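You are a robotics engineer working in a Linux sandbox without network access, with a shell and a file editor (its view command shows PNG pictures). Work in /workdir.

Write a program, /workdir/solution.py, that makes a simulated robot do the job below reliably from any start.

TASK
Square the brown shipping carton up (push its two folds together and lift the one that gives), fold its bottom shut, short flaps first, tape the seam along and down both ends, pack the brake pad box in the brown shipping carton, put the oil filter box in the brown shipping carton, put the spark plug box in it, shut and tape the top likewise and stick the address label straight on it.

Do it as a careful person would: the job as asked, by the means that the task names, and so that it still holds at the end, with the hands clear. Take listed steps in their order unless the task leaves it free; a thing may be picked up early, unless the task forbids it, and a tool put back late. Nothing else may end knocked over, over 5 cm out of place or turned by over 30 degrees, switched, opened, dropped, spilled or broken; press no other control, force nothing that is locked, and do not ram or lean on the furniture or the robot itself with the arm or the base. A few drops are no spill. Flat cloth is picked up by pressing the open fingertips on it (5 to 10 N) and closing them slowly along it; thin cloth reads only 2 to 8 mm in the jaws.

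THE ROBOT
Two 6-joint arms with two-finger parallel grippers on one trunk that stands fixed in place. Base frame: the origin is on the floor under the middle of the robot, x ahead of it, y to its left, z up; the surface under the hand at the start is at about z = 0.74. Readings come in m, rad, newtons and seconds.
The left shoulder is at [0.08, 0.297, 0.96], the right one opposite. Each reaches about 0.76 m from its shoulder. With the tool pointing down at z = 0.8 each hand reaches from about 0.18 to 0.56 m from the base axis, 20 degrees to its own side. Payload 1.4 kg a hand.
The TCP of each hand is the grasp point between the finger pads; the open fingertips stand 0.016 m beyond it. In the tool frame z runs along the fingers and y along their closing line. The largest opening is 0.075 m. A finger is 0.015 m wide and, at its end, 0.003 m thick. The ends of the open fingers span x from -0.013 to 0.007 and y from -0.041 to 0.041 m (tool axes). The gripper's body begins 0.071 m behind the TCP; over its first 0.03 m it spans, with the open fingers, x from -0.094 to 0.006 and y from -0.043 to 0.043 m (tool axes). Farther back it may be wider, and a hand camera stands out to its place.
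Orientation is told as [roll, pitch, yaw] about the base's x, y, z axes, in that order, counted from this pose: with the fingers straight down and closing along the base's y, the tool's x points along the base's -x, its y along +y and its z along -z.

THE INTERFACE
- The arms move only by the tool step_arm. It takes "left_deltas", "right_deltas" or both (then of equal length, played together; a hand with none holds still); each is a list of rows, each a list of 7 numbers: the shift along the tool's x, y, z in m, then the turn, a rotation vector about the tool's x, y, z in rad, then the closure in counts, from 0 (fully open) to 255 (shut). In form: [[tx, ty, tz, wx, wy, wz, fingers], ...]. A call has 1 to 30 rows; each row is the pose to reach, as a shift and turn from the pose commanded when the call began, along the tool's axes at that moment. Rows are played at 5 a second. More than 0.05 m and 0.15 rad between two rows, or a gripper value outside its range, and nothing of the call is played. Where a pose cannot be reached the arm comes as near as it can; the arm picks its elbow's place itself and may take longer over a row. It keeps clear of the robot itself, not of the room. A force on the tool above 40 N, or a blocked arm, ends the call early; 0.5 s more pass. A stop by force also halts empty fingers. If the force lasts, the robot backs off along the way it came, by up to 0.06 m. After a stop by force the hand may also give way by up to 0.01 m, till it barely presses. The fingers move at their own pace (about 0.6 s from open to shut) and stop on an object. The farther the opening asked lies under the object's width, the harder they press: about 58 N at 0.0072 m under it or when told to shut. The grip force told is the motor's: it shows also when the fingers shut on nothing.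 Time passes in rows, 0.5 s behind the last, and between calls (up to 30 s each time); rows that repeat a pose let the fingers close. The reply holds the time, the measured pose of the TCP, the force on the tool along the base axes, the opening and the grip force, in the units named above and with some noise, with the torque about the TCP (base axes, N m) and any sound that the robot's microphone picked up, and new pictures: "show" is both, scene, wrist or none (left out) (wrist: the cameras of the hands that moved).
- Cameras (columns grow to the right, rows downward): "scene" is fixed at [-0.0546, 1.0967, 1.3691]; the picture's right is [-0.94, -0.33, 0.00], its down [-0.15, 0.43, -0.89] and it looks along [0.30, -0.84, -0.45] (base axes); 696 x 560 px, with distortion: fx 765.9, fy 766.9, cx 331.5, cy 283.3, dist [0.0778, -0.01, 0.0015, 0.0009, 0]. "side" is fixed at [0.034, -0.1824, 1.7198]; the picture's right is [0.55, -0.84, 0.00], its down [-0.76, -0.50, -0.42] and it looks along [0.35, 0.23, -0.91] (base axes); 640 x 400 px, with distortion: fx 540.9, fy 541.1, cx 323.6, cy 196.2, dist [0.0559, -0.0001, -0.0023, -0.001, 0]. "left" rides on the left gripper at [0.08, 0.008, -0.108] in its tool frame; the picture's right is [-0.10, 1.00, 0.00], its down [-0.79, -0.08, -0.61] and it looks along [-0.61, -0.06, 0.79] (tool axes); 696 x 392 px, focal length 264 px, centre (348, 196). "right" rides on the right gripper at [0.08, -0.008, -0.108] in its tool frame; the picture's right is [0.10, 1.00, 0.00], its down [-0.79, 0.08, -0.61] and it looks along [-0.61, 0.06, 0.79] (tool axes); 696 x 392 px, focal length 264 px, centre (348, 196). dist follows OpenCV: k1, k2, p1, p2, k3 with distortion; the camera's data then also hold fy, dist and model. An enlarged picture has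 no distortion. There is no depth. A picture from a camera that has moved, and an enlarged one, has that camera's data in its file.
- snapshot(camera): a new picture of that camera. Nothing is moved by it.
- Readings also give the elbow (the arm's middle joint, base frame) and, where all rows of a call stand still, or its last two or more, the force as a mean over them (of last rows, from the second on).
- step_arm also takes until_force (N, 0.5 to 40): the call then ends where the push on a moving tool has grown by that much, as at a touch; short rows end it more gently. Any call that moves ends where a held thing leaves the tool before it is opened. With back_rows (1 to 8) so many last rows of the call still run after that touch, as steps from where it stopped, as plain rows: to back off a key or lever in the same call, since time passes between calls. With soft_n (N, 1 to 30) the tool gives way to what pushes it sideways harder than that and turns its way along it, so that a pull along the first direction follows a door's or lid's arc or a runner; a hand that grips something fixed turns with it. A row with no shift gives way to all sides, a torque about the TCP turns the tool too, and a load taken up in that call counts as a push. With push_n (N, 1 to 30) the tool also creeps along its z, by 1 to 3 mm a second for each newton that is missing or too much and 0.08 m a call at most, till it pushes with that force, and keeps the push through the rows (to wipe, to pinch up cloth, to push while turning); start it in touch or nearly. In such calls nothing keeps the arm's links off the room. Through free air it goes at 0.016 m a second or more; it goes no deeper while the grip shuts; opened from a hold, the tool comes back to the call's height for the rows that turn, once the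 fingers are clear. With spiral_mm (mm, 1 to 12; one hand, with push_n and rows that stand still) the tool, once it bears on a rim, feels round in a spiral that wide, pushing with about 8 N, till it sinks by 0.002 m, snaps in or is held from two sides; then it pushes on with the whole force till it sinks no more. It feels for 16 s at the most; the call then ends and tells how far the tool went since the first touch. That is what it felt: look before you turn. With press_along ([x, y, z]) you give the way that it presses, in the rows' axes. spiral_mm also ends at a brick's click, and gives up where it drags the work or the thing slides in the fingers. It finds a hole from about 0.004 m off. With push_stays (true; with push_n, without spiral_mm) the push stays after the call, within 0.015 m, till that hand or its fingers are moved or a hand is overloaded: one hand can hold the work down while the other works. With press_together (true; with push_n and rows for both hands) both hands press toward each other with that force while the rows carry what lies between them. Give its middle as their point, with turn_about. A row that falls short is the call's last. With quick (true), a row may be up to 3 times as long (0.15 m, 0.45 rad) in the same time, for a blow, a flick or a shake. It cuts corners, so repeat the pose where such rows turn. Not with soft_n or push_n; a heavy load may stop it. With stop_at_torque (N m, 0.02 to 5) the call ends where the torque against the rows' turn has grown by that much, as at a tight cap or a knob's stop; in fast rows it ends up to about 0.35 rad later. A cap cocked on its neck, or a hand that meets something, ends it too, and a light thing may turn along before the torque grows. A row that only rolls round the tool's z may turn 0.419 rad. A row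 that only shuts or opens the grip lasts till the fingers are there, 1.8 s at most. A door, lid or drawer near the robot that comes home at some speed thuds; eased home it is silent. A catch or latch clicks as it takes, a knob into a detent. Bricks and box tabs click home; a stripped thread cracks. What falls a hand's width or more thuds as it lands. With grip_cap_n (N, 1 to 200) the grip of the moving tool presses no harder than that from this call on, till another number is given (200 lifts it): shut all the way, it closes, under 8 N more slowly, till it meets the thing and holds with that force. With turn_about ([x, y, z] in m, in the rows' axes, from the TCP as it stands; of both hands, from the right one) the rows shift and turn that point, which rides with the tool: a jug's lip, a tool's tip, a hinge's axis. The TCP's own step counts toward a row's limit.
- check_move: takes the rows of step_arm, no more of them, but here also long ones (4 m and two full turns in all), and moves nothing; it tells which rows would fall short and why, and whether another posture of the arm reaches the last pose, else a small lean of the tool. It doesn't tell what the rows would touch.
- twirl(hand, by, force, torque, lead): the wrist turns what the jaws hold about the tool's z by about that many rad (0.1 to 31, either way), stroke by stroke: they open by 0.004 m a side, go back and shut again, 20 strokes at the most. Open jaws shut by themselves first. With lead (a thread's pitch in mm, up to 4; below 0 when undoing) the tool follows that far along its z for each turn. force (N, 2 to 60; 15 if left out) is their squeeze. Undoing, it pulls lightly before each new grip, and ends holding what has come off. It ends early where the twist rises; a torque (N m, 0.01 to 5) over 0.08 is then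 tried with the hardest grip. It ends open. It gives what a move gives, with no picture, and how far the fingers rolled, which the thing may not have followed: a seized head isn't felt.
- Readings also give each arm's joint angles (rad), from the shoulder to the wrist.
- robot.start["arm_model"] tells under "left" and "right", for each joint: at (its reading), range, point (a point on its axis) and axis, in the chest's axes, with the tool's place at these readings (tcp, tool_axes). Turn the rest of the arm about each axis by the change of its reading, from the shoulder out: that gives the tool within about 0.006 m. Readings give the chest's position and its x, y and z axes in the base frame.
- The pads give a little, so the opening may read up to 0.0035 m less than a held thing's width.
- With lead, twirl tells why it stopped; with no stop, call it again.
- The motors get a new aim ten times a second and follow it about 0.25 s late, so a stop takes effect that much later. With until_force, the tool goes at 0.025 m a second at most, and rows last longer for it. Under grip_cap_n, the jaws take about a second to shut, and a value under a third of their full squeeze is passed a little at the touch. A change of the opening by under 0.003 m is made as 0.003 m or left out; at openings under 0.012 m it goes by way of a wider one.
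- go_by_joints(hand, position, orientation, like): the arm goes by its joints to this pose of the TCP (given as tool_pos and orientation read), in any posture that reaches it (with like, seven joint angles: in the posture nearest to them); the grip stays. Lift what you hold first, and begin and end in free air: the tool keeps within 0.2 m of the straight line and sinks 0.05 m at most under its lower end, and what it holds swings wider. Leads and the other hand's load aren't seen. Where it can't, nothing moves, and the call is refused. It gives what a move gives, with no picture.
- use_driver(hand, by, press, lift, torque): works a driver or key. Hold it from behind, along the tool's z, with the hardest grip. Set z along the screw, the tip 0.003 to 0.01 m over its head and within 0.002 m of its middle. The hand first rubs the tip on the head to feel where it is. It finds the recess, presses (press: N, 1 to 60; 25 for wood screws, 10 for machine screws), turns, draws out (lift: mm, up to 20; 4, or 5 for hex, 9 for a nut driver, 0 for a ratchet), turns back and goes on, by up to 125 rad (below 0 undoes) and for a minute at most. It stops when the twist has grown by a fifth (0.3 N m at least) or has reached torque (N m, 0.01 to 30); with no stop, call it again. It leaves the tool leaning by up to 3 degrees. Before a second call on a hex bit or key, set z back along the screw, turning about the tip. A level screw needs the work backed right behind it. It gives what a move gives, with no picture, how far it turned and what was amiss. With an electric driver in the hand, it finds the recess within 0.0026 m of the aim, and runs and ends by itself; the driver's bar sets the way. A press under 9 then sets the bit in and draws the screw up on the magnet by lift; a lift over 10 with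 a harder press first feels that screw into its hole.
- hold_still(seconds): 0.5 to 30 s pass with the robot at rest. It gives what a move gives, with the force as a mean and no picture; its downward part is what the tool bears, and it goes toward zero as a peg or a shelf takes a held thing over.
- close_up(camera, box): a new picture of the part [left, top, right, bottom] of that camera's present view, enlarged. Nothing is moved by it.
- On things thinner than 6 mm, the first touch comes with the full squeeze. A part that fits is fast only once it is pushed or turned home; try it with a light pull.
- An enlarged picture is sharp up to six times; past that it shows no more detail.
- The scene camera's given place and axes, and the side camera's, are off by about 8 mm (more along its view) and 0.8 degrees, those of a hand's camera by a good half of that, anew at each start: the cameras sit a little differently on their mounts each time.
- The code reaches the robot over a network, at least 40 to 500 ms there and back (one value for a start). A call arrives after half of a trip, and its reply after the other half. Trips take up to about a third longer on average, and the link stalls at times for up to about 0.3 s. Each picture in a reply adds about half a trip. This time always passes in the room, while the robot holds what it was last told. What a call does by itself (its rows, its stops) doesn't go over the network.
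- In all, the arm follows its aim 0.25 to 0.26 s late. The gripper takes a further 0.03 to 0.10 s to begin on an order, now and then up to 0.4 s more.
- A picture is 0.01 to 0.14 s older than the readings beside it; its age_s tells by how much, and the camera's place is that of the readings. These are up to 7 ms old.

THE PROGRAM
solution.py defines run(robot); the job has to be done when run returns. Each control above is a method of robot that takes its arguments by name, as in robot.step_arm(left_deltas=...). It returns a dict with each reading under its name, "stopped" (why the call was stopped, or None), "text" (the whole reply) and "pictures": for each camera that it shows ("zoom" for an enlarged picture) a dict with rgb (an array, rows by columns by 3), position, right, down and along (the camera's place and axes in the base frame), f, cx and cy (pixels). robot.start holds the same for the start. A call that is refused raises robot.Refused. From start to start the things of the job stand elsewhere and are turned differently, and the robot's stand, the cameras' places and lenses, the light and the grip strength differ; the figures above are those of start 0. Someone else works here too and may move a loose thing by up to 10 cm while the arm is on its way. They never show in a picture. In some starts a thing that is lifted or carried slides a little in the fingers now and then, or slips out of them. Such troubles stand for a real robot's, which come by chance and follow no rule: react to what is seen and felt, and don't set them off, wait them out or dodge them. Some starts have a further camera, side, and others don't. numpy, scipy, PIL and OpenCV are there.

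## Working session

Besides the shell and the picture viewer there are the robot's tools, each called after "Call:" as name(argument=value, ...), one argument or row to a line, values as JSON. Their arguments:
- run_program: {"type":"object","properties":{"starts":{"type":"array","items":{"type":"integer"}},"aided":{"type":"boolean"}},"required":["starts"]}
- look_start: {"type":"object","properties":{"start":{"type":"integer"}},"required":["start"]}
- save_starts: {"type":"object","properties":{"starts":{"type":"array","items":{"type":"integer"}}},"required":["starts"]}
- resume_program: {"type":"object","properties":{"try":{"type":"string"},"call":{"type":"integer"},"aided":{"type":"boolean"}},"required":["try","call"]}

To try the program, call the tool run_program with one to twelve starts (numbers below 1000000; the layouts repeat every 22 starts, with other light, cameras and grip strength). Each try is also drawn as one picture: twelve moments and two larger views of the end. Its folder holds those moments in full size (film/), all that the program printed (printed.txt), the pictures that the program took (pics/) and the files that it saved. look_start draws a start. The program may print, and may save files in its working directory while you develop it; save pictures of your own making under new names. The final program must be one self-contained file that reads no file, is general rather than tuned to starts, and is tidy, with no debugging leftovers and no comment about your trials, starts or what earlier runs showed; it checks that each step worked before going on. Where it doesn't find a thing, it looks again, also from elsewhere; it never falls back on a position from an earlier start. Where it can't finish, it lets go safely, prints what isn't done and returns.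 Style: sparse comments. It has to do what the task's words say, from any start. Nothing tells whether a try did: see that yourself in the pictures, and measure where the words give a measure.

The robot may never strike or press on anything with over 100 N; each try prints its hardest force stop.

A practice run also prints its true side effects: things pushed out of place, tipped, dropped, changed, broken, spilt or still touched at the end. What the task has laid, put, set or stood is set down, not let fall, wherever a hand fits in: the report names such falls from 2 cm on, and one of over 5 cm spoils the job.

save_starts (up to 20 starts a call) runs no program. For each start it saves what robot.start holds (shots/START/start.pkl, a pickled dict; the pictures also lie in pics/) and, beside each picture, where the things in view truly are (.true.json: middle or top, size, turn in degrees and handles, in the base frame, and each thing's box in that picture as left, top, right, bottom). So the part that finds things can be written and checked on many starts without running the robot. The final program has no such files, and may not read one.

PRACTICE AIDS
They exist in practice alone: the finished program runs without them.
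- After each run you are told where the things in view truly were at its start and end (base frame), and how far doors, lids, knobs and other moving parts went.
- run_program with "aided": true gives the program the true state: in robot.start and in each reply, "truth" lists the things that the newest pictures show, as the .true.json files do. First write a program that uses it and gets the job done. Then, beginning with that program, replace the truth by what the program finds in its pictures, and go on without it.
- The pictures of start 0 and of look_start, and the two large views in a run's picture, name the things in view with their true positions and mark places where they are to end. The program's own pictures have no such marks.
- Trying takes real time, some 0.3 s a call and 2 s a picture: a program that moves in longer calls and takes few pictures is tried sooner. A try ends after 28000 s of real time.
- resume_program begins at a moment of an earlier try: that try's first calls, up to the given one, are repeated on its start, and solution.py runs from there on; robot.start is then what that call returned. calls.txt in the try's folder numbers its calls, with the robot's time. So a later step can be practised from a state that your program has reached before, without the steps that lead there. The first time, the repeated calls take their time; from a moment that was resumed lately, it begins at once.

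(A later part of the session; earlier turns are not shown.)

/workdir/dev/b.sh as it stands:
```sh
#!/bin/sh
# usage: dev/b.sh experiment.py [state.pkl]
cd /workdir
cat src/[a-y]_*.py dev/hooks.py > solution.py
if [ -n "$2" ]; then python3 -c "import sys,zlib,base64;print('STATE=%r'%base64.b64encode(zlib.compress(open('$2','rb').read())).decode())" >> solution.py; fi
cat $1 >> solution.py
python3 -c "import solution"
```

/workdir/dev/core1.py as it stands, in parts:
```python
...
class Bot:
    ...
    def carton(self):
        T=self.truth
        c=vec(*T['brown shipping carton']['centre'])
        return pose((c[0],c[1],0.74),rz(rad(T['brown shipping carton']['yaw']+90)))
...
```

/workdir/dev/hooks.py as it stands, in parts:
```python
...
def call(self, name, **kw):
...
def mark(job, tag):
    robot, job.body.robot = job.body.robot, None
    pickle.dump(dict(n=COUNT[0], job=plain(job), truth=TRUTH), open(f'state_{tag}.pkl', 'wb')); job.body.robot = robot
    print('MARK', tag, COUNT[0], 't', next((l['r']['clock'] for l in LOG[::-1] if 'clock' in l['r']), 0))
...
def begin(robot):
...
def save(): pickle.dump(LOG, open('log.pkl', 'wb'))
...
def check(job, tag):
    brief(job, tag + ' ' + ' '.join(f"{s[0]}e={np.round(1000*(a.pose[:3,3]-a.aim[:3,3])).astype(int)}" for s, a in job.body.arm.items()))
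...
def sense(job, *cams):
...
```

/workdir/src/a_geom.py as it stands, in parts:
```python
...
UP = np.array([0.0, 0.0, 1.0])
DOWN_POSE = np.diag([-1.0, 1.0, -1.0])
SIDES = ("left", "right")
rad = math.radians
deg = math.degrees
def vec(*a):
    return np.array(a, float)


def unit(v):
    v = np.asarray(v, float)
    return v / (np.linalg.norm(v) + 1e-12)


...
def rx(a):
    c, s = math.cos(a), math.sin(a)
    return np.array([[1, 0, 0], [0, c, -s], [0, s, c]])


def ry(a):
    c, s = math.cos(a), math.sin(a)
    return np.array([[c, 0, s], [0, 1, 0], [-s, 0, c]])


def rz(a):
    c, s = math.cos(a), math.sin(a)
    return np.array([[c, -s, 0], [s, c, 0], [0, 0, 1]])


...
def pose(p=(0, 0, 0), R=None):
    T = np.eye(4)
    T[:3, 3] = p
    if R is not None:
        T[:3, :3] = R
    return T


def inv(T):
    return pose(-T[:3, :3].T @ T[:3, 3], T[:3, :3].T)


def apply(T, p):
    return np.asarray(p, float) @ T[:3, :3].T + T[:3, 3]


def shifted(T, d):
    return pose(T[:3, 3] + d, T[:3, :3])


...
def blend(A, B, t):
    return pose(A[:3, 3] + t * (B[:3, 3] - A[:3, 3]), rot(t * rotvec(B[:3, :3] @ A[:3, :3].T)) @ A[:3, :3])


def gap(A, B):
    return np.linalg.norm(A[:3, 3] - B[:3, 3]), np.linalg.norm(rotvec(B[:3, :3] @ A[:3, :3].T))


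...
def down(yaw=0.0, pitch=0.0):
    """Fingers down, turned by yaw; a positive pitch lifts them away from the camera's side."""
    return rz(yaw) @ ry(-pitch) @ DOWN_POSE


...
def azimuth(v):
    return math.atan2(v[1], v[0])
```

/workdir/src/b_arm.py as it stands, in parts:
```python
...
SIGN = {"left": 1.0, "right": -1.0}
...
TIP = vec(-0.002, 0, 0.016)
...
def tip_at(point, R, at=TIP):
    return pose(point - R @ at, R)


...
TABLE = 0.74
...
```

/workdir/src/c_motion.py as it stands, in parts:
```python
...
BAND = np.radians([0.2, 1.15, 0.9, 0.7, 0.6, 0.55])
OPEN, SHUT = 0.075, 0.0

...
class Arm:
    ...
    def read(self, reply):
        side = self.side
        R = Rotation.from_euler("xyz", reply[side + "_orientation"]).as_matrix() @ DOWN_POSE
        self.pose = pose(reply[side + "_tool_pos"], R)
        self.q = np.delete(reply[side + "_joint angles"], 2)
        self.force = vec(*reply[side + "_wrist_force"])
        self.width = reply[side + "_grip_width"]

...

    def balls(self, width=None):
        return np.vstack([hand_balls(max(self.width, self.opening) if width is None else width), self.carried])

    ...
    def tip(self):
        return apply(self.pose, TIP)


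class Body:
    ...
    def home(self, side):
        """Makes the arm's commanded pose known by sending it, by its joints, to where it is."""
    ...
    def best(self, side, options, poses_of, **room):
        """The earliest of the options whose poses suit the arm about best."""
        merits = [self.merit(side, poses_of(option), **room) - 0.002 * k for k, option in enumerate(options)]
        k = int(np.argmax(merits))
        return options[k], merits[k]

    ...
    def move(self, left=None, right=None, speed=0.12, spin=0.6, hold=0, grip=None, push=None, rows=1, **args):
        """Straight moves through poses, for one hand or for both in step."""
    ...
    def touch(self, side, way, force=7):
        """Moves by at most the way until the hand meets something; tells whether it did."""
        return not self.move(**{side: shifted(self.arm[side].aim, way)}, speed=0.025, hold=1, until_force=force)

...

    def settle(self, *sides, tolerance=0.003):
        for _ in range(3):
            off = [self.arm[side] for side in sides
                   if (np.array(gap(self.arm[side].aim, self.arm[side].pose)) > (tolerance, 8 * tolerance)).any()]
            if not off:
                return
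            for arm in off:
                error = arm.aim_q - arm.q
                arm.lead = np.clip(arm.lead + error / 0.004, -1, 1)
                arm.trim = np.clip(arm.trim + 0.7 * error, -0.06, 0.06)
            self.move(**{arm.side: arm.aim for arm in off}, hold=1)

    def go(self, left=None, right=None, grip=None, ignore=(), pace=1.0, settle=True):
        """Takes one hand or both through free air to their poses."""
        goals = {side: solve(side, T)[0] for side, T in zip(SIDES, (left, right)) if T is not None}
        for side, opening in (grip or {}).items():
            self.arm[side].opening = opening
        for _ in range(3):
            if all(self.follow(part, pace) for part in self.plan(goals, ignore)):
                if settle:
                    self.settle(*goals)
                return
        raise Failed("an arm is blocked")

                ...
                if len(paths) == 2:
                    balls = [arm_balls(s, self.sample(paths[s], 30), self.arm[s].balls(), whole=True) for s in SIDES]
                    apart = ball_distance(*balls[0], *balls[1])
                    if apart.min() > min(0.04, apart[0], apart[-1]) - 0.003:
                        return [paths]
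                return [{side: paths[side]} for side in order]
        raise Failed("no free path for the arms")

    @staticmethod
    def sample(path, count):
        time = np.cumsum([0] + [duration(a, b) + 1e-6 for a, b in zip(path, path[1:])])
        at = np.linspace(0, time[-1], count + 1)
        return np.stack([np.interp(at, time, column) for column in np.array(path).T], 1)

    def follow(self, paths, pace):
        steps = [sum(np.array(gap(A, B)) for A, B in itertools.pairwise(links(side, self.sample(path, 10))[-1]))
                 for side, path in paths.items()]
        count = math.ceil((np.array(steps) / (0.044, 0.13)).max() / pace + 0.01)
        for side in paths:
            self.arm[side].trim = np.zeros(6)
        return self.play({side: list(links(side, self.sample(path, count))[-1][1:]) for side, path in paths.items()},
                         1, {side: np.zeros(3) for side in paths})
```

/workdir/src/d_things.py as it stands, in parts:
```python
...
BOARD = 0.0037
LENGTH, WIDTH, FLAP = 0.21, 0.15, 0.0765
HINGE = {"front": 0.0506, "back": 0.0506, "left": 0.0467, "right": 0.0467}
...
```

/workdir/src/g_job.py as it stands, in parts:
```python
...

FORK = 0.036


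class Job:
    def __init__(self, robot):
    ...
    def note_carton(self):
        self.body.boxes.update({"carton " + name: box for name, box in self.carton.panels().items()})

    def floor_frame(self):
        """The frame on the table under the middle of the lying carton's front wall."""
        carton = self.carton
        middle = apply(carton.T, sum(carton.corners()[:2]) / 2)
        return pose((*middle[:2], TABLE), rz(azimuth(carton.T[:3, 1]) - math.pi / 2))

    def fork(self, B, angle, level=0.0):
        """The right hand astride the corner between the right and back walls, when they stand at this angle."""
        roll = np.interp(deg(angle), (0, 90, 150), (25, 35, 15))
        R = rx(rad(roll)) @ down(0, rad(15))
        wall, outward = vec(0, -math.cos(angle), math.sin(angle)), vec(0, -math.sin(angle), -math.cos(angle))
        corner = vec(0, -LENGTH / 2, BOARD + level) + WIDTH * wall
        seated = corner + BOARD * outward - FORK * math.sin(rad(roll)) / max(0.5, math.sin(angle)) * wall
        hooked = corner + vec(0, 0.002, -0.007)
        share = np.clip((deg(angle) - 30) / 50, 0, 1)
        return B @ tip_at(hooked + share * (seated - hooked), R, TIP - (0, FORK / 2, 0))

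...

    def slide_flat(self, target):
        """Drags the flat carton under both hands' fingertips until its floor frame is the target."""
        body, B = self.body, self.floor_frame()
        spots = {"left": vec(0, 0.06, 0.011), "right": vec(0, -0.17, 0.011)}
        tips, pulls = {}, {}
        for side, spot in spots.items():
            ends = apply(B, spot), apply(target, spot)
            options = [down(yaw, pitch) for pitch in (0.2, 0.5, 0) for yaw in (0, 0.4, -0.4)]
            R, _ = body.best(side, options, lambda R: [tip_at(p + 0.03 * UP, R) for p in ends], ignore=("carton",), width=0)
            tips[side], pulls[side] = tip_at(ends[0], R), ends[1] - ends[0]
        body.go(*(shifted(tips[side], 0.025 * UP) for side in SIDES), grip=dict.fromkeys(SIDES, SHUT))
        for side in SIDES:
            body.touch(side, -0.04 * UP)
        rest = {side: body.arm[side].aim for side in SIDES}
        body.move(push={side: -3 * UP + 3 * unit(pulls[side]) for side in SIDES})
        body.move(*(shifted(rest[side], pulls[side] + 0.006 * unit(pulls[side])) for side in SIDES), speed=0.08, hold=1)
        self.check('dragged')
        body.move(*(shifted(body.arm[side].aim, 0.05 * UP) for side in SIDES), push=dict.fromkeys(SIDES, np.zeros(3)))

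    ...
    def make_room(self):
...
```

```bash
cd /workdir
python3 - <<'EOF'
p='/workdir/src/c_motion.py'; s=open(p).read()
a=s.index("    def settle(self"); b=s.index("    def go(self")
s=s[:a]+'''    def settle(self, *sides, tolerance=0.003, along=None, tries=3):
        """Works off what the joints' friction has left between the aim and the hand."""
        for _ in range(tries):
            off = [self.arm[side] for side in sides if self.arm[side].miss(along) > tolerance]
            if not off:
                return
            for arm in off:
                arm.correct(tolerance / 3)
            self.move(**{arm.side: arm.aim for arm in off}, hold=1)

'''+s[b:]
s=s.replace('''    def balls(self, width=None):''','''    def miss(self, along=None):
        if along is not None:
            return abs((self.tip - apply(self.aim, TIP)) @ along)
        distance, angle = gap(self.aim, self.pose)
        return max(distance, angle / 8)

    def correct(self, tolerance):
        error, offset = self.aim_q - self.q, self.lead * BAND + self.trim
        way = np.sign(error)
        driven = (offset + error) * way > 0.3 * BAND
        wanted = np.where(driven, offset + error + 0.05 * way * BAND, 0.7 * way * BAND)
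        offset = np.where(np.abs(error) * LEVER > tolerance, wanted, offset)
        self.lead = np.clip(offset / BAND, -1, 1)
        self.trim = np.clip(offset - self.lead * BAND, -0.06, 0.06)

    def balls(self, width=None):''')
s=s.replace("OPEN, SHUT =","LEVER = vec(0.4, 0.4, 0.35, 0.25, 0.18, 0.1)\nOPEN, SHUT =")
open(p,'w').write(s)

p='/workdir/src/g_job.py'; s=open(p).read()
a=s.index("    def fork(self"); b=s.index("    def slide_flat")
s=s[:a]+'''    @staticmethod
    def on_fold(B, angle):
        """The right hand with its fingertips on the fold between the right and back walls, at this wall angle."""
        R = rx(rad(np.interp(deg(angle), (0, 90, 150), (28, 35, 15)))) @ down(0, rad(15))
        return B @ tip_at(vec(0, -LENGTH / 2 - WIDTH * math.cos(angle), BOARD + WIDTH * math.sin(angle)), R, TIP + (0, 0.003, 0))

    def bend(self, B, start, end, along, backstop=False, speed=0.07):
        """Carries the fold along its arc, bearing on the right wall toward its hinge."""
        wall = B[:3, :3] @ vec(0, -math.cos(end), math.sin(end))
        across = B[:3, :3] @ vec(0, math.sin(end), math.cos(end))
        push = {"right": -along * wall + (3.5 * min(1.0, end) if end > start else 0) * across}
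        if backstop:
            push["left"] = -0.8 * (push["right"] @ B[:3, 1]) * B[:3, 1] - 3 * UP
        angles = np.linspace(start, end, 2 + int(abs(end - start) / 0.15))[1:]
        return self.body.move(right=[self.on_fold(B, a) for a in angles], push=push, speed=speed)

    def open_carton(self):
        body, B = self.body, self.floor_frame()
        y = B[:3, 1]
        stop = B @ tip_at(vec(0, LENGTH / 2 + 0.014, 0), rx(rad(-28)) @ down(0, rad(15)))
        beside = shifted(self.on_fold(B, rad(2)), -0.016 * y)
        body.go(shifted(stop, 0.035 * UP), shifted(beside, 0.03 * UP), grip=dict.fromkeys(SIDES, SHUT))
        body.move(shifted(stop, 0.018 * UP), shifted(beside, 0.01 * UP), speed=0.05)
        for side in SIDES:
            body.touch(side, -0.03 * UP)
        lift = body.right.tip[2] + 0.0058 - apply(beside, TIP)[2]
        B = shifted(B, (apply(inv(B), body.left.tip)[1] - 0.003 - LENGTH / 2) * y + lift * UP)
        hook = self.on_fold(B, rad(2))
        body.move(right=[shifted(beside, lift * UP), shifted(hook, -0.002 * y)], push={"left": -3 * UP}, speed=0.03)
        body.move(right=shifted(hook, -0.007 * y), speed=0.03, hold=1)
        self.check('before settle')
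        body.settle("right", tolerance=0.0012, along=UP, tries=5)
        self.check('settled')
        self.bend(B, rad(2), rad(2), 10, True)
        self.check('squeeze')
        angle = rad(2)
        for end, along, speed in ((8, 26, 0.02), (25, 15, 0.04), (60, 12, 0.07), (90, 9, 0.07)):
            self.bend(B, angle, rad(end), along, True, speed)
            angle = rad(end)
            self.check(f'arc {end}')
        body.move(left=[shifted(stop, 0.02 * y + 0.02 * UP), shifted(stop, 0.17 * y + 0.16 * UP)], push={"left": np.zeros(3)}, speed=0.2)
        return B

    def overbend(self, B, to):
        body = self.body
        self.bend(B, rad(90), rad(115), 8)
        self.check('115')
        self.bend(B, rad(115), to, 4)
        body.move(right=body.right.aim, hold=2)
        self.check('bent')
        self.bend(B, to, rad(90), 2, speed=0.1)
        self.check('back')
        body.move(right=shifted(body.right.aim, 0.04 * UP - 0.02 * B[:3, 1]), push={"right": np.zeros(3)})
        self.check('free')

    def level_frame(self):
        """The frame in the carton's middle with y toward its left wall and z up."""
        T = self.carton.T
        return pose(T[:3, 3], rz(azimuth(T[:3, 1]) - math.pi / 2))

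    def turn(self, spot, height):
        """Pinches the carton's end walls, turns its near side up and sets it down with its middle at this height."""
        body, L = self.body, self.level_frame()
        goal, top = shifted(spot, height * UP), TABLE + 0.17
        frames = [L, pose((*L[:2, 3], top - 0.02), L[:3, :3] @ ry(rad(8)))]
        frames += [pose((*blend(L, goal, t)[:2, 3], top), blend(L, goal, t)[:3, :3] @ ry(rad(90 * t))) for t in (0.25, 0.5, 0.75, 1)]
        frames.append(goal @ pose(R=ry(rad(90))))

        def hand(side, lean, pitch, off=0.0):
            R = ry(-rad(pitch)) @ rx(-SIGN[side] * rad(lean)) @ DOWN_POSE
            return tip_at(vec(0, SIGN[side] * (LENGTH / 2 + BOARD + 0.003 + off), 0), R)
        options = [(lean, pitch) for lean in (38, 45, 52) for pitch in (55, 45, 65, 35, 75)]
        chosen = {side: body.best(side, options, lambda o: [F @ hand(side, *o, 0.01) for F in frames], ignore=("carton",), width=0)
                  for side in SIDES}
        print(chosen)
        hands = lambda Fs, off=0.0: {side: [F @ hand(side, *chosen[side][0], off) for F in Fs] for side in SIDES}
        body.go(**{side: T[0] for side, T in hands([L], 0.025).items()}, grip=dict.fromkeys(SIDES, SHUT))
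        body.move(**hands([L], -0.002), speed=0.04)
        self.check('near')
        squeeze = lambda F: {side: -SIGN[side] * 6 * F[:3, 1] for side in SIDES}
        body.move(**hands([L]), push=squeeze(L), rows=3)
        self.check('pinched')
        body.move(**hands(frames[1:-1]), push=squeeze(goal), speed=0.1)
        self.check('turned')
        body.move(**hands(frames[-1:]), speed=0.05, hold=1)
        self.check('down')
        body.move(**hands(frames[-1:], 0.002), push=dict.fromkeys(SIDES, np.zeros(3)), rows=3)
        body.move(**hands(frames[-1:], 0.03), speed=0.08)
        self.check('released')
        self.carton.T = frames[-1] @ inv(L) @ self.carton.T
        self.note_carton()

    def on_short_flap(self, L, side, angle, pitch, radius=0.055):
        s = SIGN[side]
        roll = np.interp(deg(angle), (0, 100, 140), (20, 20, 3))
        inward, outward = vec(0, -s * math.sin(angle), math.cos(angle)), vec(0, s * math.cos(angle), math.sin(angle))
        point = vec(-0.026, s * (LENGTH + BOARD) / 2, HINGE[side]) + radius * inward + (BOARD / 2 + 0.002) * outward
        return L @ tip_at(point, rx(-s * rad(roll)) @ down(0, pitch * np.interp(deg(angle), (0, 90, 130), (1, 1, 0))))

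    def fold_short(self, to):
        body, L = self.body, self.level_frame()
        pitch = rad(15)
        arc = lambda a, b: {side: [self.on_short_flap(L, side, t, pitch) for t in np.linspace(a, b, 2 + int(abs(b - a) / 0.25))] for side in SIDES}
        body.go(**{side: self.on_short_flap(L, side, rad(-20), pitch) for side in SIDES}, grip=dict.fromkeys(SIDES, SHUT))
        for angle in to:
            body.move(**arc(rad(-10) if angle == to[0] else rad(20), angle), speed=0.07, hold=2)
            self.check(f'folded {deg(angle):.0f}')
            body.move(**arc(angle, rad(20)), speed=0.12, hold=1)
            self.check('back')

'''+s[b:]
s=s.replace("FORK = 0.036\n\n\n","")
s=s.replace("pulls[side] + 0.006 * unit(pulls[side]))","pulls[side])").replace("-3 * UP + 3 * unit(pulls[side])","-3 * UP + 2.5 * unit(pulls[side])")
open(p,'w').write(s)
EOF
cat > dev/x3.py <<'EOF'
def run(robot):
    job = begin(robot); body = job.body
    try:
        for s in SIDES: body.home(s)
        sense(job, 'scene', 'right')
        job.make_room()
        sense(job, 'scene'); job.check('placed'); mark(job, 'placed')
        B = job.open_carton()
        job.overbend(B, rad(146))
        sense(job, 'scene'); mark(job, 'bent')
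        if abs(job.carton.angle - rad(90)) > rad(15): return
        job.turn(pose((max(0.38, job.carton.T[0, 3]), 0.02, TABLE)), 0.127)
        sense(job, 'scene'); mark(job, 'turned')
        job.fold_short([rad(90), rad(120), rad(140)])
        sense(job, 'scene'); mark(job, 'short')
    finally: save()
EOF
sh dev/b.sh dev/x3.py
```

```text
(no output)
```

Call:
run_program(
  starts=[13,21],
  aided=true,
)

```text
start 13: the program ran to its end; ended at 114 s after 62 calls; force stops 0; side effects: none; picture: runs/019_start13/film.png
truly, at the start (base frame, m): brown shipping carton middle [0.36, -0.004, 0.742], turned -79.0 degrees; brake pad box middle [0.609, 0.14, 0.754], turned 154.0 degrees; brown shipping carton inside top [0.316, -0.013, 0.818], turned -79.0 degrees; oil filter box middle [0.461, 0.182, 0.761], turned 164.0 degrees; spark plug box middle [0.383, 0.281, 0.752], turned 52.0 degrees; address label middle [0.421, -0.406, 0.815], turned -84.0 degrees; brown shipping carton back bottom flap middle [0.3, -0.168, 0.751], turned to 0.0 degrees (shut 90.0, open 0.0); brown shipping carton back wall middle [0.387, -0.152, 0.751], turned to 178.0 degrees (shut 90.0, open 0.0); brown shipping carton right bottom flap middle [0.31, -0.197, 0.744], turned to -0.0 degrees (shut 90.0, open 0.0); brown shipping carton right wall middle [0.393, -0.181, 0.744], turned to 2.0 degrees (shut 90.0, open 0.0); brown shipping carton front bottom flap middle [0.272, -0.021, 0.742], turned to 0.0 degrees (shut 90.0, open 0.0); brown shipping carton left bottom flap middle [0.271, 0.009, 0.748], turned to 0.0 degrees (shut 90.0, open 0.0); brown shipping carton left wall middle [0.354, 0.025, 0.748], turned to 2.0 degrees (shut 90.0, open 0.0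); brown shipping carton back top flap middle [0.475, -0.135, 0.751], turned to 0.0 degrees (shut 90.0, open 0.0); brown shipping carton left top flap middle [0.437, 0.041, 0.748], turned to 0.0 degrees (shut 90.0, open 0.0); brown shipping carton right top flap middle [0.477, -0.165, 0.744], turned to -0.0 degrees (shut 90.0, open 0.0)
truly, at the end (base frame, m): brown shipping carton middle [0.318, 0.032, 0.866], turned -94.0 degrees; brake pad box middle [0.609, 0.14, 0.754], turned 154.0 degrees; brown shipping carton inside top [0.394, 0.028, 0.911], turned -94.0 degrees; oil filter box middle [0.487, 0.278, 0.761], turned 163.0 degrees; spark plug box middle [0.383, 0.281, 0.752], turned 52.0 degrees; address label middle [0.421, -0.406, 0.815], turned -84.0 degrees; brown shipping carton left bottom flap middle [0.397, 0.095, 0.926], turned to 70.4 degrees (shut 90.0, open 0.0); brown shipping carton right bottom flap middle [0.391, -0.047, 0.927], turned to 69.2 degrees (shut 90.0, open 0.0); brown shipping carton front bottom flap middle [0.318, 0.032, 0.955], turned to 0.0 degrees (shut 90.0, open 0.0); brown shipping carton left wall middle [0.401, 0.131, 0.866], turned to 87.4 degrees (shut 90.0, open 0.0); brown shipping carton right wall middle [0.387, -0.082, 0.866], turned to 87.4 degrees (shut 90.0, open 0.0); brown shipping carton back bottom flap middle [0.471, 0.016, 0.955], turned to 0.0 degrees (shut 90.0, open 0.0); brown shipping carton back wall middle [0.471, 0.016, 0.866], turned to 92.6 degrees (shut 90.0, open 0.0); brown shipping carton left top flap middle [0.401, 0.131, 0.782], turned to 0.0 degrees (shut 90.0, open 0.0); brown shipping carton right top flap middle [0.387, -0.082, 0.782], turned to -0.0 degrees (shut 90.0, open 0.0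); brown shipping carton front top flap middle [0.318, 0.032, 0.778], turned to 1.1 degrees (shut 90.0, open 0.0)
truly, parts that move: brown shipping carton back bottom flap turns from 90 (shut) to 0 (open) degrees: 0 at the start, 0 to 0 on the way, 0 at the end; brown shipping carton back wall turns from 90 (shut) to 0 (open) degrees: 178 at the start, 45 to 178 on the way, 92.6 at the end; brown shipping carton right bottom flap turns from 90 (shut) to 0 (open) degrees: -0 at the start, -0 to 129.9 on the way, 69.2 at the end; brown shipping carton right wall turns from 90 (shut) to 0 (open) degrees: 2 at the start, 2 to 135 on the way, 87.4 at the end; brown shipping carton front bottom flap turns from 90 (shut) to 0 (open) degrees: 0 at the start, 0 to 0 on the way, 0 at the end; brown shipping carton left bottom flap turns from 90 (shut) to 0 (open) degrees: 0 at the start, 0 to 131.7 on the way, 70.4 at the end; brown shipping carton left wall turns from 90 (shut) to 0 (open) degrees: 2 at the start, 2 to 135 on the way, 87.4 at the end; brown shipping carton back top flap turns from 90 (shut) to 0 (open) degrees: 0 at the start, 0 to 0 on the way, 0 at the end
 FL=[1 7 2] FR=[ 3 -8 -2]
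#35 arc 8 le=[-2 -5  2] re=[-6 12  3]: th=7  c=[ 0.378 -0.046  0.753] yaw=-2 turn=-0 tilt=-0 FL=[ 0 18  3] FR=[ -1 -21  -2]
#36 arc 25 le=[-1 -3  1] re=[-6  8  0]: th=23  c=[ 0.378 -0.041  0.773] yaw=-2 turn=-0 tilt=0 FL=[ 1 10  4] FR=[  0 -11  -1]
#37 arc 60 le=[ 0 -2  0] re=[-5  4  0]: th=59  c=[ 0.379 -0.012  0.808] yaw=-2 turn=-0 tilt=0 FL=[0 6 2] FR=[ 0 -6  4]
#38 arc 90 le=[-1  0  0] re=[-3  6  1]: th=92  c=[0.381 0.028 0.82 ] yaw=-2 turn=-0 tilt=1 FL=[0 3 2] FR=[-4 -2  8]
#40 115 le=[-1  1 -1] re=[-3  8 -1]: th=118  c=[0.382 0.061 0.81 ] yaw=-2 turn=0 tilt=-0 FL=[-1 -1 -2] FR=[-3  0  6]
#42 bent le=[-1  1 -1] re=[ -3 -15   4]: th=135  c=[0.392 0.101 0.796] yaw=-3 turn=-0 tilt=-0 FL=[-1 -1 -2] FR=[-5 -6 11]
#43 back le=[-1  1 -1] re=[ -4  -6 -10]: th=84  c=[0.391 0.056 0.818] yaw=-4 turn=0 tilt=0 FL=[-1 -1 -2] FR=[5 1 1]
#44 free le=[-1  1 -1] re=[8 2 5]: th=84  c=[0.391 0.056 0.818] yaw=-4 turn=0 tilt=0 FL=[ 0 -1 -2] FR=[ 0  2 -2]
MARK bent 45 t 75.5
{'left': ((45, 65), np.float64(0.2839758680289444)), 'right': ((38, 65), np.float64(0.33573583365114407))}
#48 near le=[-4  1 -3] re=[3 1 0]: th=84  c=[0.391 0.056 0.819] yaw=-4 turn=-0 tilt=0 FL=[1 2 3] FR=[-2 -3  1]
#49 pinched le=[-5 -2 -2] re=[2 5 0]: th=88  c=[0.39  0.057 0.819] yaw=-4 turn=-0 tilt=0 FL=[ 1  3 -1] FR=[ 1 -4 -2]
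#50 turned le=[ 3 -3 -2] re=[ 3  6 -6]: th=92  c=[0.4   0.022 0.905] yaw=-4 turn=88 tilt=1 FL=[-8  5 -1] FR=[-9 -4 -1]
#51 down le=[ 0 -3  0] re=[1 6 0]: th=93  c=[0.397 0.022 0.867] yaw=-4 turn=90 tilt=0 FL=[0 6 1] FR=[-1 -4  2]
#53 released le=[ 4 -2  0] re=[ 3  3 -3]: th=93  c=[0.397 0.022 0.866] yaw=-4 turn=90 tilt=0 FL=[-7 -2  1] FR=[2 1 0]
MARK turned 54 t 92.1
#56 folded 90 le=[ 2 12  3] re=[ 1 -7  1]: th=90 lb=95 rb=87 c=[0.398 0.025 0.866] yaw=-4 turn=90 tilt=-0 FL=[0 3 7] FR=[ 0 -4  7]
#57 back le=[-1  0  0] re=[-1  1 -1]: th=90 lb=49 rb=45 c=[0.398 0.026 0.866] yaw=-4 turn=90 tilt=-0 FL=[-1 -1 -3] FR=[4 3 2]
#58 folded 120 le=[ 2 -2  7] re=[4 4 6]: th=89 lb=115 rb=114 c=[0.401 0.026 0.866] yaw=-3 turn=90 tilt=-0 FL=[-5  3  1] FR=[-6 -3  1]
#59 back le=[-1 -1 -1] re=[-2  2 -2]: th=88 lb=61 rb=60 c=[0.396 0.025 0.866] yaw=-4 turn=90 tilt=0 FL=[-1  0 -2] FR=[3 3 1]
#60 folded 140 le=[ 1 -6  8] re=[3 9 6]: th=87 lb=132 rb=130 c=[0.398 0.024 0.866] yaw=-4 turn=90 tilt=-0 FL=[-6  2  1] FR=[-5 -3  1]
#61 back le=[ 0 -1  0] re=[ 0  2 -2]: th=87 lb=70 rb=69 c=[0.394 0.024 0.866] yaw=-4 turn=90 tilt=0 FL=[ 0  0 -4] FR=[4 2 1]
MARK short 62 t 113.5

start 21: the program ran to its end; ended at 113 s after 65 calls; force stops 0; side effects: none; picture: runs/019_start21/film.png
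truly, at the start (base frame, m): brown shipping carton middle [0.347, 0.015, 0.742], turned -87.0 degrees; brake pad box middle [0.355, 0.221, 0.754], turned 178.0 degrees; brown shipping carton inside top [0.303, 0.013, 0.818], turned -87.0 degrees; oil filter box middle [0.392, 0.363, 0.761], turned -8.0 degrees; spark plug box middle [0.237, 0.334, 0.752], turned 96.0 degrees; address label middle [0.463, -0.334, 0.815], turned -87.0 degrees; brown shipping carton back bottom flap middle [0.267, -0.139, 0.751], turned to 0.0 degrees (shut 90.0, open 0.0); brown shipping carton front bottom flap middle [0.259, 0.01, 0.742], turned to 0.0 degrees (shut 90.0, open 0.0); brown shipping carton left bottom flap middle [0.261, 0.04, 0.748], turned to 0.0 degrees (shut 90.0, open 0.0); brown shipping carton left wall middle [0.346, 0.045, 0.748], turned to 2.0 degrees (shut 90.0, open 0.0); brown shipping carton back wall middle [0.356, -0.134, 0.751], turned to 178.0 degrees (shut 90.0, open 0.0); brown shipping carton left top flap middle [0.43, 0.05, 0.748], turned to 0.0 degrees (shut 90.0, open 0.0); brown shipping carton front top flap middle [0.436, 0.02, 0.742], turned to 0.0 degrees (shut 90.0, open 0.0); brown shipping carton back top flap middle [0.445, -0.129, 0.751], turned to 0.0 degrees (shut 90.0, open 0.0); label feeder middle [0.489, -0.332, 0.777], turned -87.0 degrees; leaflet middle [0.696, -0.06, 0.873], turned -87.0 degrees
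truly, at the end (base frame, m): brown shipping carton middle [0.358, 0.288, 0.754], turned -87.0 degrees; brake pad box middle [0.537, 0.365, 0.754], turned 149.0 degrees; brown shipping carton inside top [0.314, 0.276, 0.83], turned -87.0 degrees; oil filter box middle [0.385, 0.424, 0.761], turned 4.0 degrees; spark plug box middle [0.236, 0.427, 0.752], turned 110.0 degrees; address label middle [0.463, -0.334, 0.815], turned -87.0 degrees; brown shipping carton back wall middle [0.365, 0.172, 0.854], turned to 133.5 degrees (shut 90.0, open 0.0); brown shipping carton back bottom flap middle [0.276, 0.167, 0.854], turned to 0.1 degrees (shut 90.0, open 0.0); brown shipping carton left wall middle [0.356, 0.335, 0.818], turned to 46.5 degrees (shut 90.0, open 0.0); brown shipping carton right wall middle [0.367, 0.124, 0.79], turned to 46.5 degrees (shut 90.0, open 0.0); brown shipping carton left bottom flap middle [0.271, 0.33, 0.817], turned to 1.2 degrees (shut 90.0, open 0.0); brown shipping carton back top flap middle [0.453, 0.177, 0.853], turned to 1.5 degrees (shut 90.0, open 0.0); brown shipping carton right bottom flap middle [0.282, 0.12, 0.79], turned to 0.0 degrees (shut 90.0, open 0.0); brown shipping carton right top flap middle [0.452, 0.129, 0.789], turned to -1.2 degrees (shut 90.0, open 0.0); brown shipping carton left top flap middle [0.441, 0.34, 0.818], turned to 0.0 degrees (shut 90.0, open 0.0); brown shipping carton front bottom flap middle [0.27, 0.283, 0.755], turned to 0.5 degrees (shut 90.0, open 0.0)
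truly, parts that move: brown shipping carton back bottom flap turns from 90 (shut) to 0 (open) degrees: 0 at the start, 0 to 0.1 on the way, 0.1 at the end; brown shipping carton front bottom flap turns from 90 (shut) to 0 (open) degrees: 0 at the start, 0 to 0.5 on the way, 0.5 at the end; brown shipping carton left bottom flap turns from 90 (shut) to 0 (open) degrees: 0 at the start, 0 to 1.3 on the way, 1.2 at the end; brown shipping carton left wall turns from 90 (shut) to 0 (open) degrees: 2 at the start, 2 to 135 on the way, 46.5 at the end; brown shipping carton back wall turns from 90 (shut) to 0 (open) degrees: 178 at the start, 45 to 178 on the way, 133.5 at the end; brown shipping carton left top flap turns from 90 (shut) to 0 (open) degrees: 0 at the start, 0 to 0 on the way, 0 at the end; brown shipping carton front top flap turns from 90 (shut) to 0 (open) degrees: 0 at the start, 0 to 3.9 on the way, 3.8 at the end; brown shipping carton back top flap turns from 90 (shut) to 0 (open) degrees: 0 at the start, 0 to 12 on the way, 1.5 at the end
=[0.376 0.01  0.746] yaw=1 turn=0 tilt=-0 FL=[-1  5  1] FR=[ 0 -8 -3]
#36 arc 8 le=[-2 -7  2] re=[-2 13  2]: th=7  c=[0.376 0.011 0.753] yaw=1 turn=-0 tilt=-0 FL=[-2 17  2] FR=[  1 -20  -2]
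#37 arc 25 le=[-2 -4  1] re=[-4  7 -1]: th=23  c=[0.376 0.017 0.772] yaw=1 turn=-0 tilt=0 FL=[-1 10  2] FR=[  1 -10  -1]
#38 arc 60 le=[-2 -3  0] re=[-6  0 -2]: th=55  c=[0.374 0.043 0.806] yaw=1 turn=0 tilt=0 FL=[-1  6  1] FR=[ 0 -8  4]
#39 arc 90 le=[-1 -1  0] re=[-6  6  6]: th=89  c=[0.374 0.083 0.82 ] yaw=1 turn=-0 tilt=1 FL=[1 2 3] FR=[-3 -5 10]
#41 115 le=[-1  1  0] re=[-6 11  7]: th=116  c=[0.374 0.117 0.811] yaw=1 turn=-0 tilt=-0 FL=[-3 -2 -1] FR=[-4  0  8]
#43 bent le=[-1  1  0] re=[ -6 -25  -9]: th=135  c=[0.377 0.153 0.797] yaw=0 turn=0 tilt=-0 FL=[-4 -3  0] FR=[-5 -7  6]
#44 back le=[-1  1  0] re=[ -5  -9 -13]: th=83  c=[0.377 0.105 0.818] yaw=-1 turn=0 tilt=-0 FL=[-4 -2  0] FR=[5 3 0]
#45 free le=[-1  1  0] re=[6 2 4]: th=83  c=[0.377 0.105 0.818] yaw=-1 turn=0 tilt=-0 FL=[-4 -3  0] FR=[ 0  0 -2]
MARK bent 46 t 72.8
{'left': ((52, 65), np.float64(-0.25987915409073015)), 'right': ((45, 65), np.float64(0.4666660250609353))}
#49 near le=[-6  0 -4] re=[3 3 4]: th=82  c=[0.377 0.103 0.818] yaw=-1 turn=0 tilt=0 FL=[-1  1  4] FR=[-2 -2  4]
#50 pinched le=[-9 -6 -3] re=[-1  9  4]: th=79  c=[0.377 0.099 0.817] yaw=-0 turn=-0 tilt=0 FL=[0 1 1] FR=[ 0 -3  0]
#51 turned le=[  2 -13   4] re=[ 6 16  2]: th=74  c=[0.371 0.122 0.816] yaw=6 turn=-0 tilt=-0 FL=[-6  0  0] FR=[-6  1  0]
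#52 down le=[  7 -21  23] re=[ 0 14  4]: th=70 ft=4 bt=11 c=[0.376 0.117 0.817] yaw=6 turn=4 tilt=-0 FL=[ 1 -1  7] FR=[0 0 2]
#54 released le=[  7 -10  24] re=[ 1  0 -4]: th=72 ft=4 bt=11 c=[0.376 0.151 0.818] yaw=8 turn=4 tilt=0 FL=[-5 -3  7] FR=[-7  0  1]
MARK turned 55 t 89.5
#59 folded 90 le=[-3  1 -4] re=[ 5 -4 -5]: th=44 ft=4 c=[0.368 0.183 0.795] yaw=5 turn=-0 tilt=0 FL=[0 1 1] FR=[ 0 -1  2]
#60 back le=[1 1 3] re=[ 4 -1 -6]: th=53 ft=4 c=[0.367 0.192 0.803] yaw=5 turn=-0 tilt=0 FL=[ 0  0 -3] FR=[4 6 0]
#61 folded 120 le=[0 1 0] re=[6 2 2]: th=36 ft=4 c=[0.37  0.202 0.789] yaw=6 turn=-0 tilt=1 FL=[-5  1 -1] FR=[-7 -6  0]
#62 back le=[1 2 1] re=[ 2  0 -7]: th=52 ft=4 c=[0.364 0.215 0.803] yaw=4 turn=-0 tilt=-0 FL=[ 0 -1 -4] FR=[5 5 1]
#63 folded 140 le=[1 1 2] re=[ 4  2 -1]: th=31 ft=4 c=[0.365 0.222 0.785] yaw=6 turn=-0 tilt=3 FL=[-5  1  1] FR=[-7 -8  0]
#64 back le=[2 3 3] re=[ 3 -1 -5]: th=46 ft=4 c=[0.362 0.23  0.804] yaw=3 turn=0 tilt=7 FL=[ 0  0 -2] FR=[5 5 0]
MARK short 65 t 112.4
```

View /workdir/runs/019_start21/film.png

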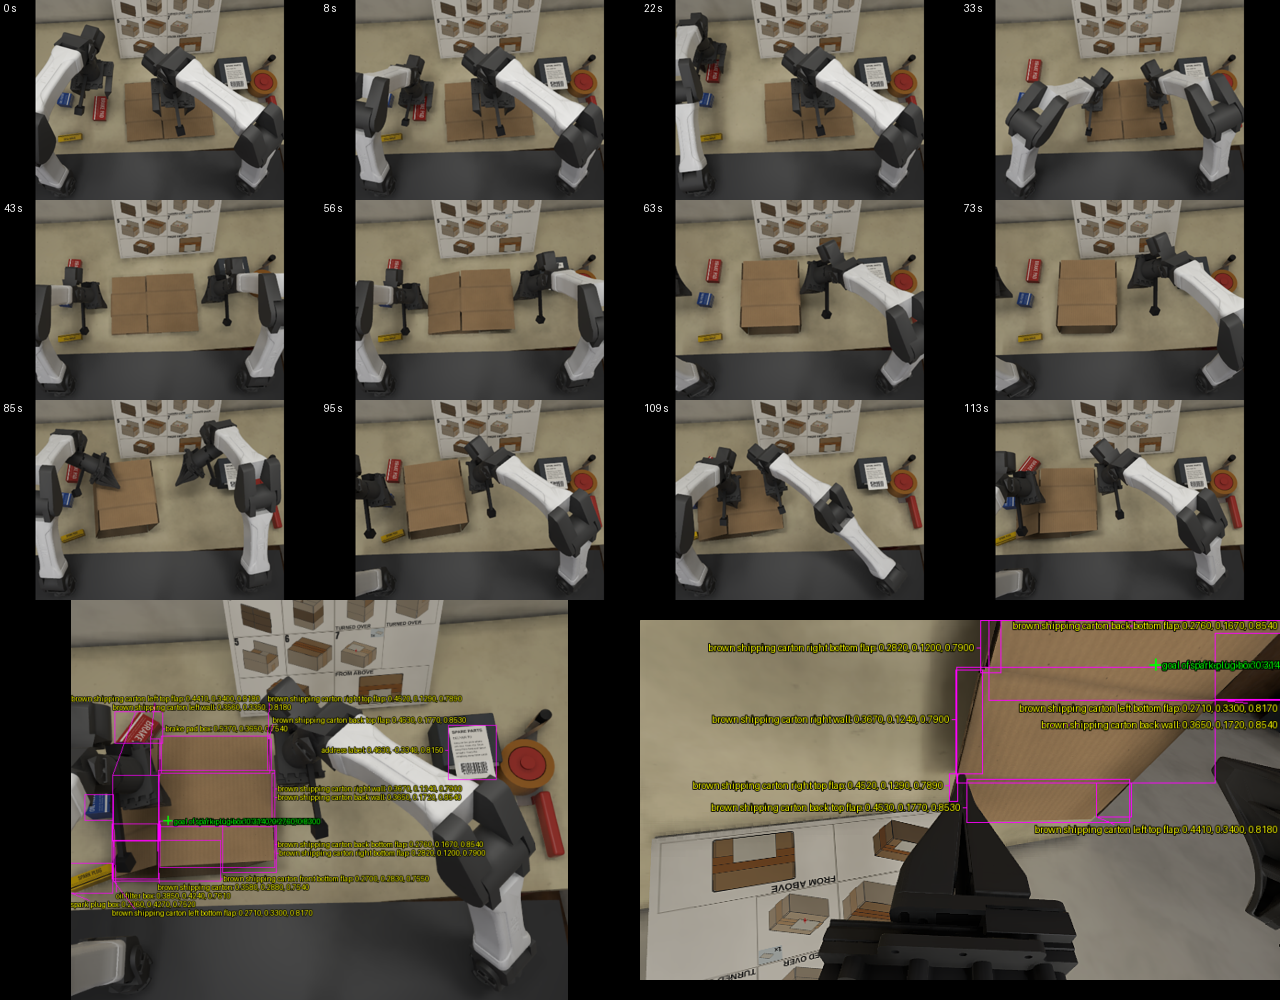

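```bash
cd /workdir
cat > dev/x4.py <<'EOF'
def run(robot):
    job = begin(robot); body = job.body
    try:
        sense(job, 'scene'); L = job.level_frame(); pitch = rad(15)
        arc = lambda a, b, r=0.055: {side: [job.on_short_flap(L, side, t, pitch, r) for t in np.linspace(rad(a), rad(b), 2 + int(abs(b - a) / 15))] for side in SIDES}
        for angle, wait, r in ((140, 15, 0.055), (160, 0, 0.05), (175, 0, 0.045)):
            body.move(**arc(30, angle, r), speed=0.07, hold=2)
            job.check(f'folded {angle}')
            if wait: body.call('hold_still', seconds=wait); job.check('held')
            body.move(**arc(angle, 30, r), speed=0.12, hold=1)
            job.check('back')
            body.call('hold_still', seconds=3); job.check('later')
        mark(job, 'short2')
    finally: save()
EOF
sh dev/b.sh dev/x4.py runs/019_start13/state_short.pkl
```

```text
(no output)
```

Call:
resume_program(
  try="runs/019_start13",
  call=62,
  aided=true,
)

```text
start 13: the program ran to its end; ended at 162 s after 11 calls; force stops 0; side effects: none; picture: runs/020_start13/film.png
truly, at the start (base frame, m): brown shipping carton middle [0.36, -0.004, 0.742], turned -79.0 degrees; brake pad box middle [0.609, 0.14, 0.754], turned 154.0 degrees; brown shipping carton inside top [0.316, -0.013, 0.818], turned -79.0 degrees; oil filter box middle [0.461, 0.182, 0.761], turned 164.0 degrees; spark plug box middle [0.383, 0.281, 0.752], turned 52.0 degrees; address label middle [0.421, -0.406, 0.815], turned -84.0 degrees; brown shipping carton back bottom flap middle [0.3, -0.168, 0.751], turned to 0.0 degrees (shut 90.0, open 0.0); brown shipping carton back wall middle [0.387, -0.152, 0.751], turned to 178.0 degrees (shut 90.0, open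 0.0); brown shipping carton right bottom flap middle [0.31, -0.197, 0.744], turned to -0.0 degrees (shut 90.0, open 0.0); brown shipping carton right wall middle [0.393, -0.181, 0.744], turned to 2.0 degrees (shut 90.0, open 0.0); brown shipping carton front bottom flap middle [0.272, -0.021, 0.742], turned to 0.0 degrees (shut 90.0, open 0.0); brown shipping carton left bottom flap middle [0.271, 0.009, 0.748], turned to 0.0 degrees (shut 90.0, open 0.0); brown shipping carton left wall middle [0.354, 0.025, 0.748], turned to 2.0 degrees (shut 90.0, open 0.0); brown shipping carton back top flap middle [0.475, -0.135, 0.751], turned to 0.0 degrees (shut 90.0, open 0.0); brown shipping carton left top flap middle [0.437, 0.041, 0.748], turned to 0.0 degrees (shut 90.0, open 0.0); brown shipping carton right top flap middle [0.477, -0.165, 0.744], turned to -0.0 degrees (shut 90.0, open 0.0)
truly, at the end (base frame, m): brown shipping carton middle [0.312, 0.036, 0.866], turned -91.0 degrees; brake pad box middle [0.609, 0.14, 0.754], turned 154.0 degrees; brown shipping carton inside top [0.389, 0.035, 0.911], turned -91.0 degrees; oil filter box middle [0.487, 0.278, 0.761], turned 163.0 degrees; spark plug box middle [0.383, 0.281, 0.752], turned 52.0 degrees; address label middle [0.421, -0.406, 0.815], turned -84.0 degrees; brown shipping carton left bottom flap middle [0.389, 0.1, 0.908], turned to 97.9 degrees (shut 90.0, open 0.0); brown shipping carton right bottom flap middle [0.389, -0.038, 0.908], turned to 98.6 degrees (shut 90.0, open 0.0); brown shipping carton left wall middle [0.392, 0.138, 0.866], turned to 87.4 degrees (shut 90.0, open 0.0); brown shipping carton front bottom flap middle [0.313, 0.036, 0.955], turned to 0.0 degrees (shut 90.0, open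 0.0); brown shipping carton right wall middle [0.387, -0.075, 0.866], turned to 87.4 degrees (shut 90.0, open 0.0); brown shipping carton back bottom flap middle [0.466, 0.026, 0.955], turned to 0.0 degrees (shut 90.0, open 0.0); brown shipping carton back wall middle [0.466, 0.026, 0.866], turned to 92.6 degrees (shut 90.0, open 0.0); brown shipping carton left top flap middle [0.392, 0.138, 0.782], turned to 0.0 degrees (shut 90.0, open 0.0); brown shipping carton right top flap middle [0.387, -0.075, 0.782], turned to -0.0 degrees (shut 90.0, open 0.0); brown shipping carton front top flap middle [0.313, 0.036, 0.778], turned to 0.9 degrees (shut 90.0, open 0.0)
truly, parts that move: brown shipping carton back bottom flap turns from 90 (shut) to 0 (open) degrees: 0 at the start, 0 to 0 on the way, 0 at the end; brown shipping carton back wall turns from 90 (shut) to 0 (open) degrees: 178 at the start, 45 to 178 on the way, 92.6 at the end; brown shipping carton right bottom flap turns from 90 (shut) to 0 (open) degrees: -0 at the start, -0 to 158.4 on the way, 98.6 at the end; brown shipping carton right wall turns from 90 (shut) to 0 (open) degrees: 2 at the start, 2 to 135 on the way, 87.4 at the end; brown shipping carton front bottom flap turns from 90 (shut) to 0 (open) degrees: 0 at the start, 0 to 0 on the way, 0 at the end; brown shipping carton left bottom flap turns from 90 (shut) to 0 (open) degrees: 0 at the start, 0 to 156.7 on the way, 97.9 at the end; brown shipping carton left wall turns from 90 (shut) to 0 (open) degrees: 2 at the start, 2 to 135 on the way, 87.4 at the end; brown shipping carton back top flap turns from 90 (shut) to 0 (open) degrees: 0 at the start, 0 to 0 on the way, 0 at the end
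#64 folded 140 le=[ 2 -7  8] re=[3 8 4]: th=87 lb=133 rb=130 c=[0.396 0.024 0.866] yaw=-3 turn=90 tilt=-0 FL=[-6  3  2] FR=[-5 -4  1]
#65 held le=[ 1 -7  7] re=[3 8 4]: th=87 lb=133 rb=130 c=[0.396 0.024 0.866] yaw=-3 turn=90 tilt=0 FL=[-4  2  2] FR=[-6 -4  1]
#66 back le=[-1 -1 -1] re=[-3  1 -3]: th=87 lb=80 rb=78 c=[0.394 0.026 0.866] yaw=-4 turn=90 tilt=0 FL=[ 0  0 -3] FR=[-1  0 -3]
#67 later le=[-1 -1 -1] re=[-3  1 -3]: th=87 lb=80 rb=78 c=[0.394 0.026 0.866] yaw=-4 turn=90 tilt=0 FL=[ 0  0 -2] FR=[-1  1 -3]
#68 folded 160 le=[  0 -11   5] re=[ 1 13  1]: th=87 lb=147 rb=147 c=[0.396 0.026 0.866] yaw=-4 turn=90 tilt=-0 FL=[ 5 -5  3] FR=[6 5 3]
#69 back le=[-1 -1 -1] re=[-1  3 -1]: th=87 lb=92 rb=94 c=[0.391 0.029 0.866] yaw=-2 turn=90 tilt=-0 FL=[ 0  0 -3] FR=[ 0  2 -2]
#70 later le=[-1 -1 -1] re=[-2  2 -1]: th=87 lb=92 rb=94 c=[0.391 0.029 0.866] yaw=-2 turn=90 tilt=-0 FL=[-1 -1 -3] FR=[ 0  1 -1]
#71 folded 175 le=[  0 -12   2] re=[ 2 15  3]: th=87 lb=157 rb=158 c=[0.394 0.03  0.866] yaw=-3 turn=90 tilt=-0 FL=[ 5 -6  2] FR=[5 6 3]
#72 back le=[-1  0 -1] re=[-1  1 -1]: th=87 lb=98 rb=99 c=[0.389 0.031 0.866] yaw=-1 turn=90 tilt=0 FL=[ 0 -1 -3] FR=[-1  1 -2]
#73 later le=[-1  0 -1] re=[-2  1 -1]: th=87 lb=98 rb=99 c=[0.389 0.031 0.866] yaw=-1 turn=90 tilt=0 FL=[ 0 -1 -3] FR=[ 0  1 -2]
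MARK short2 73 t 161.5
```

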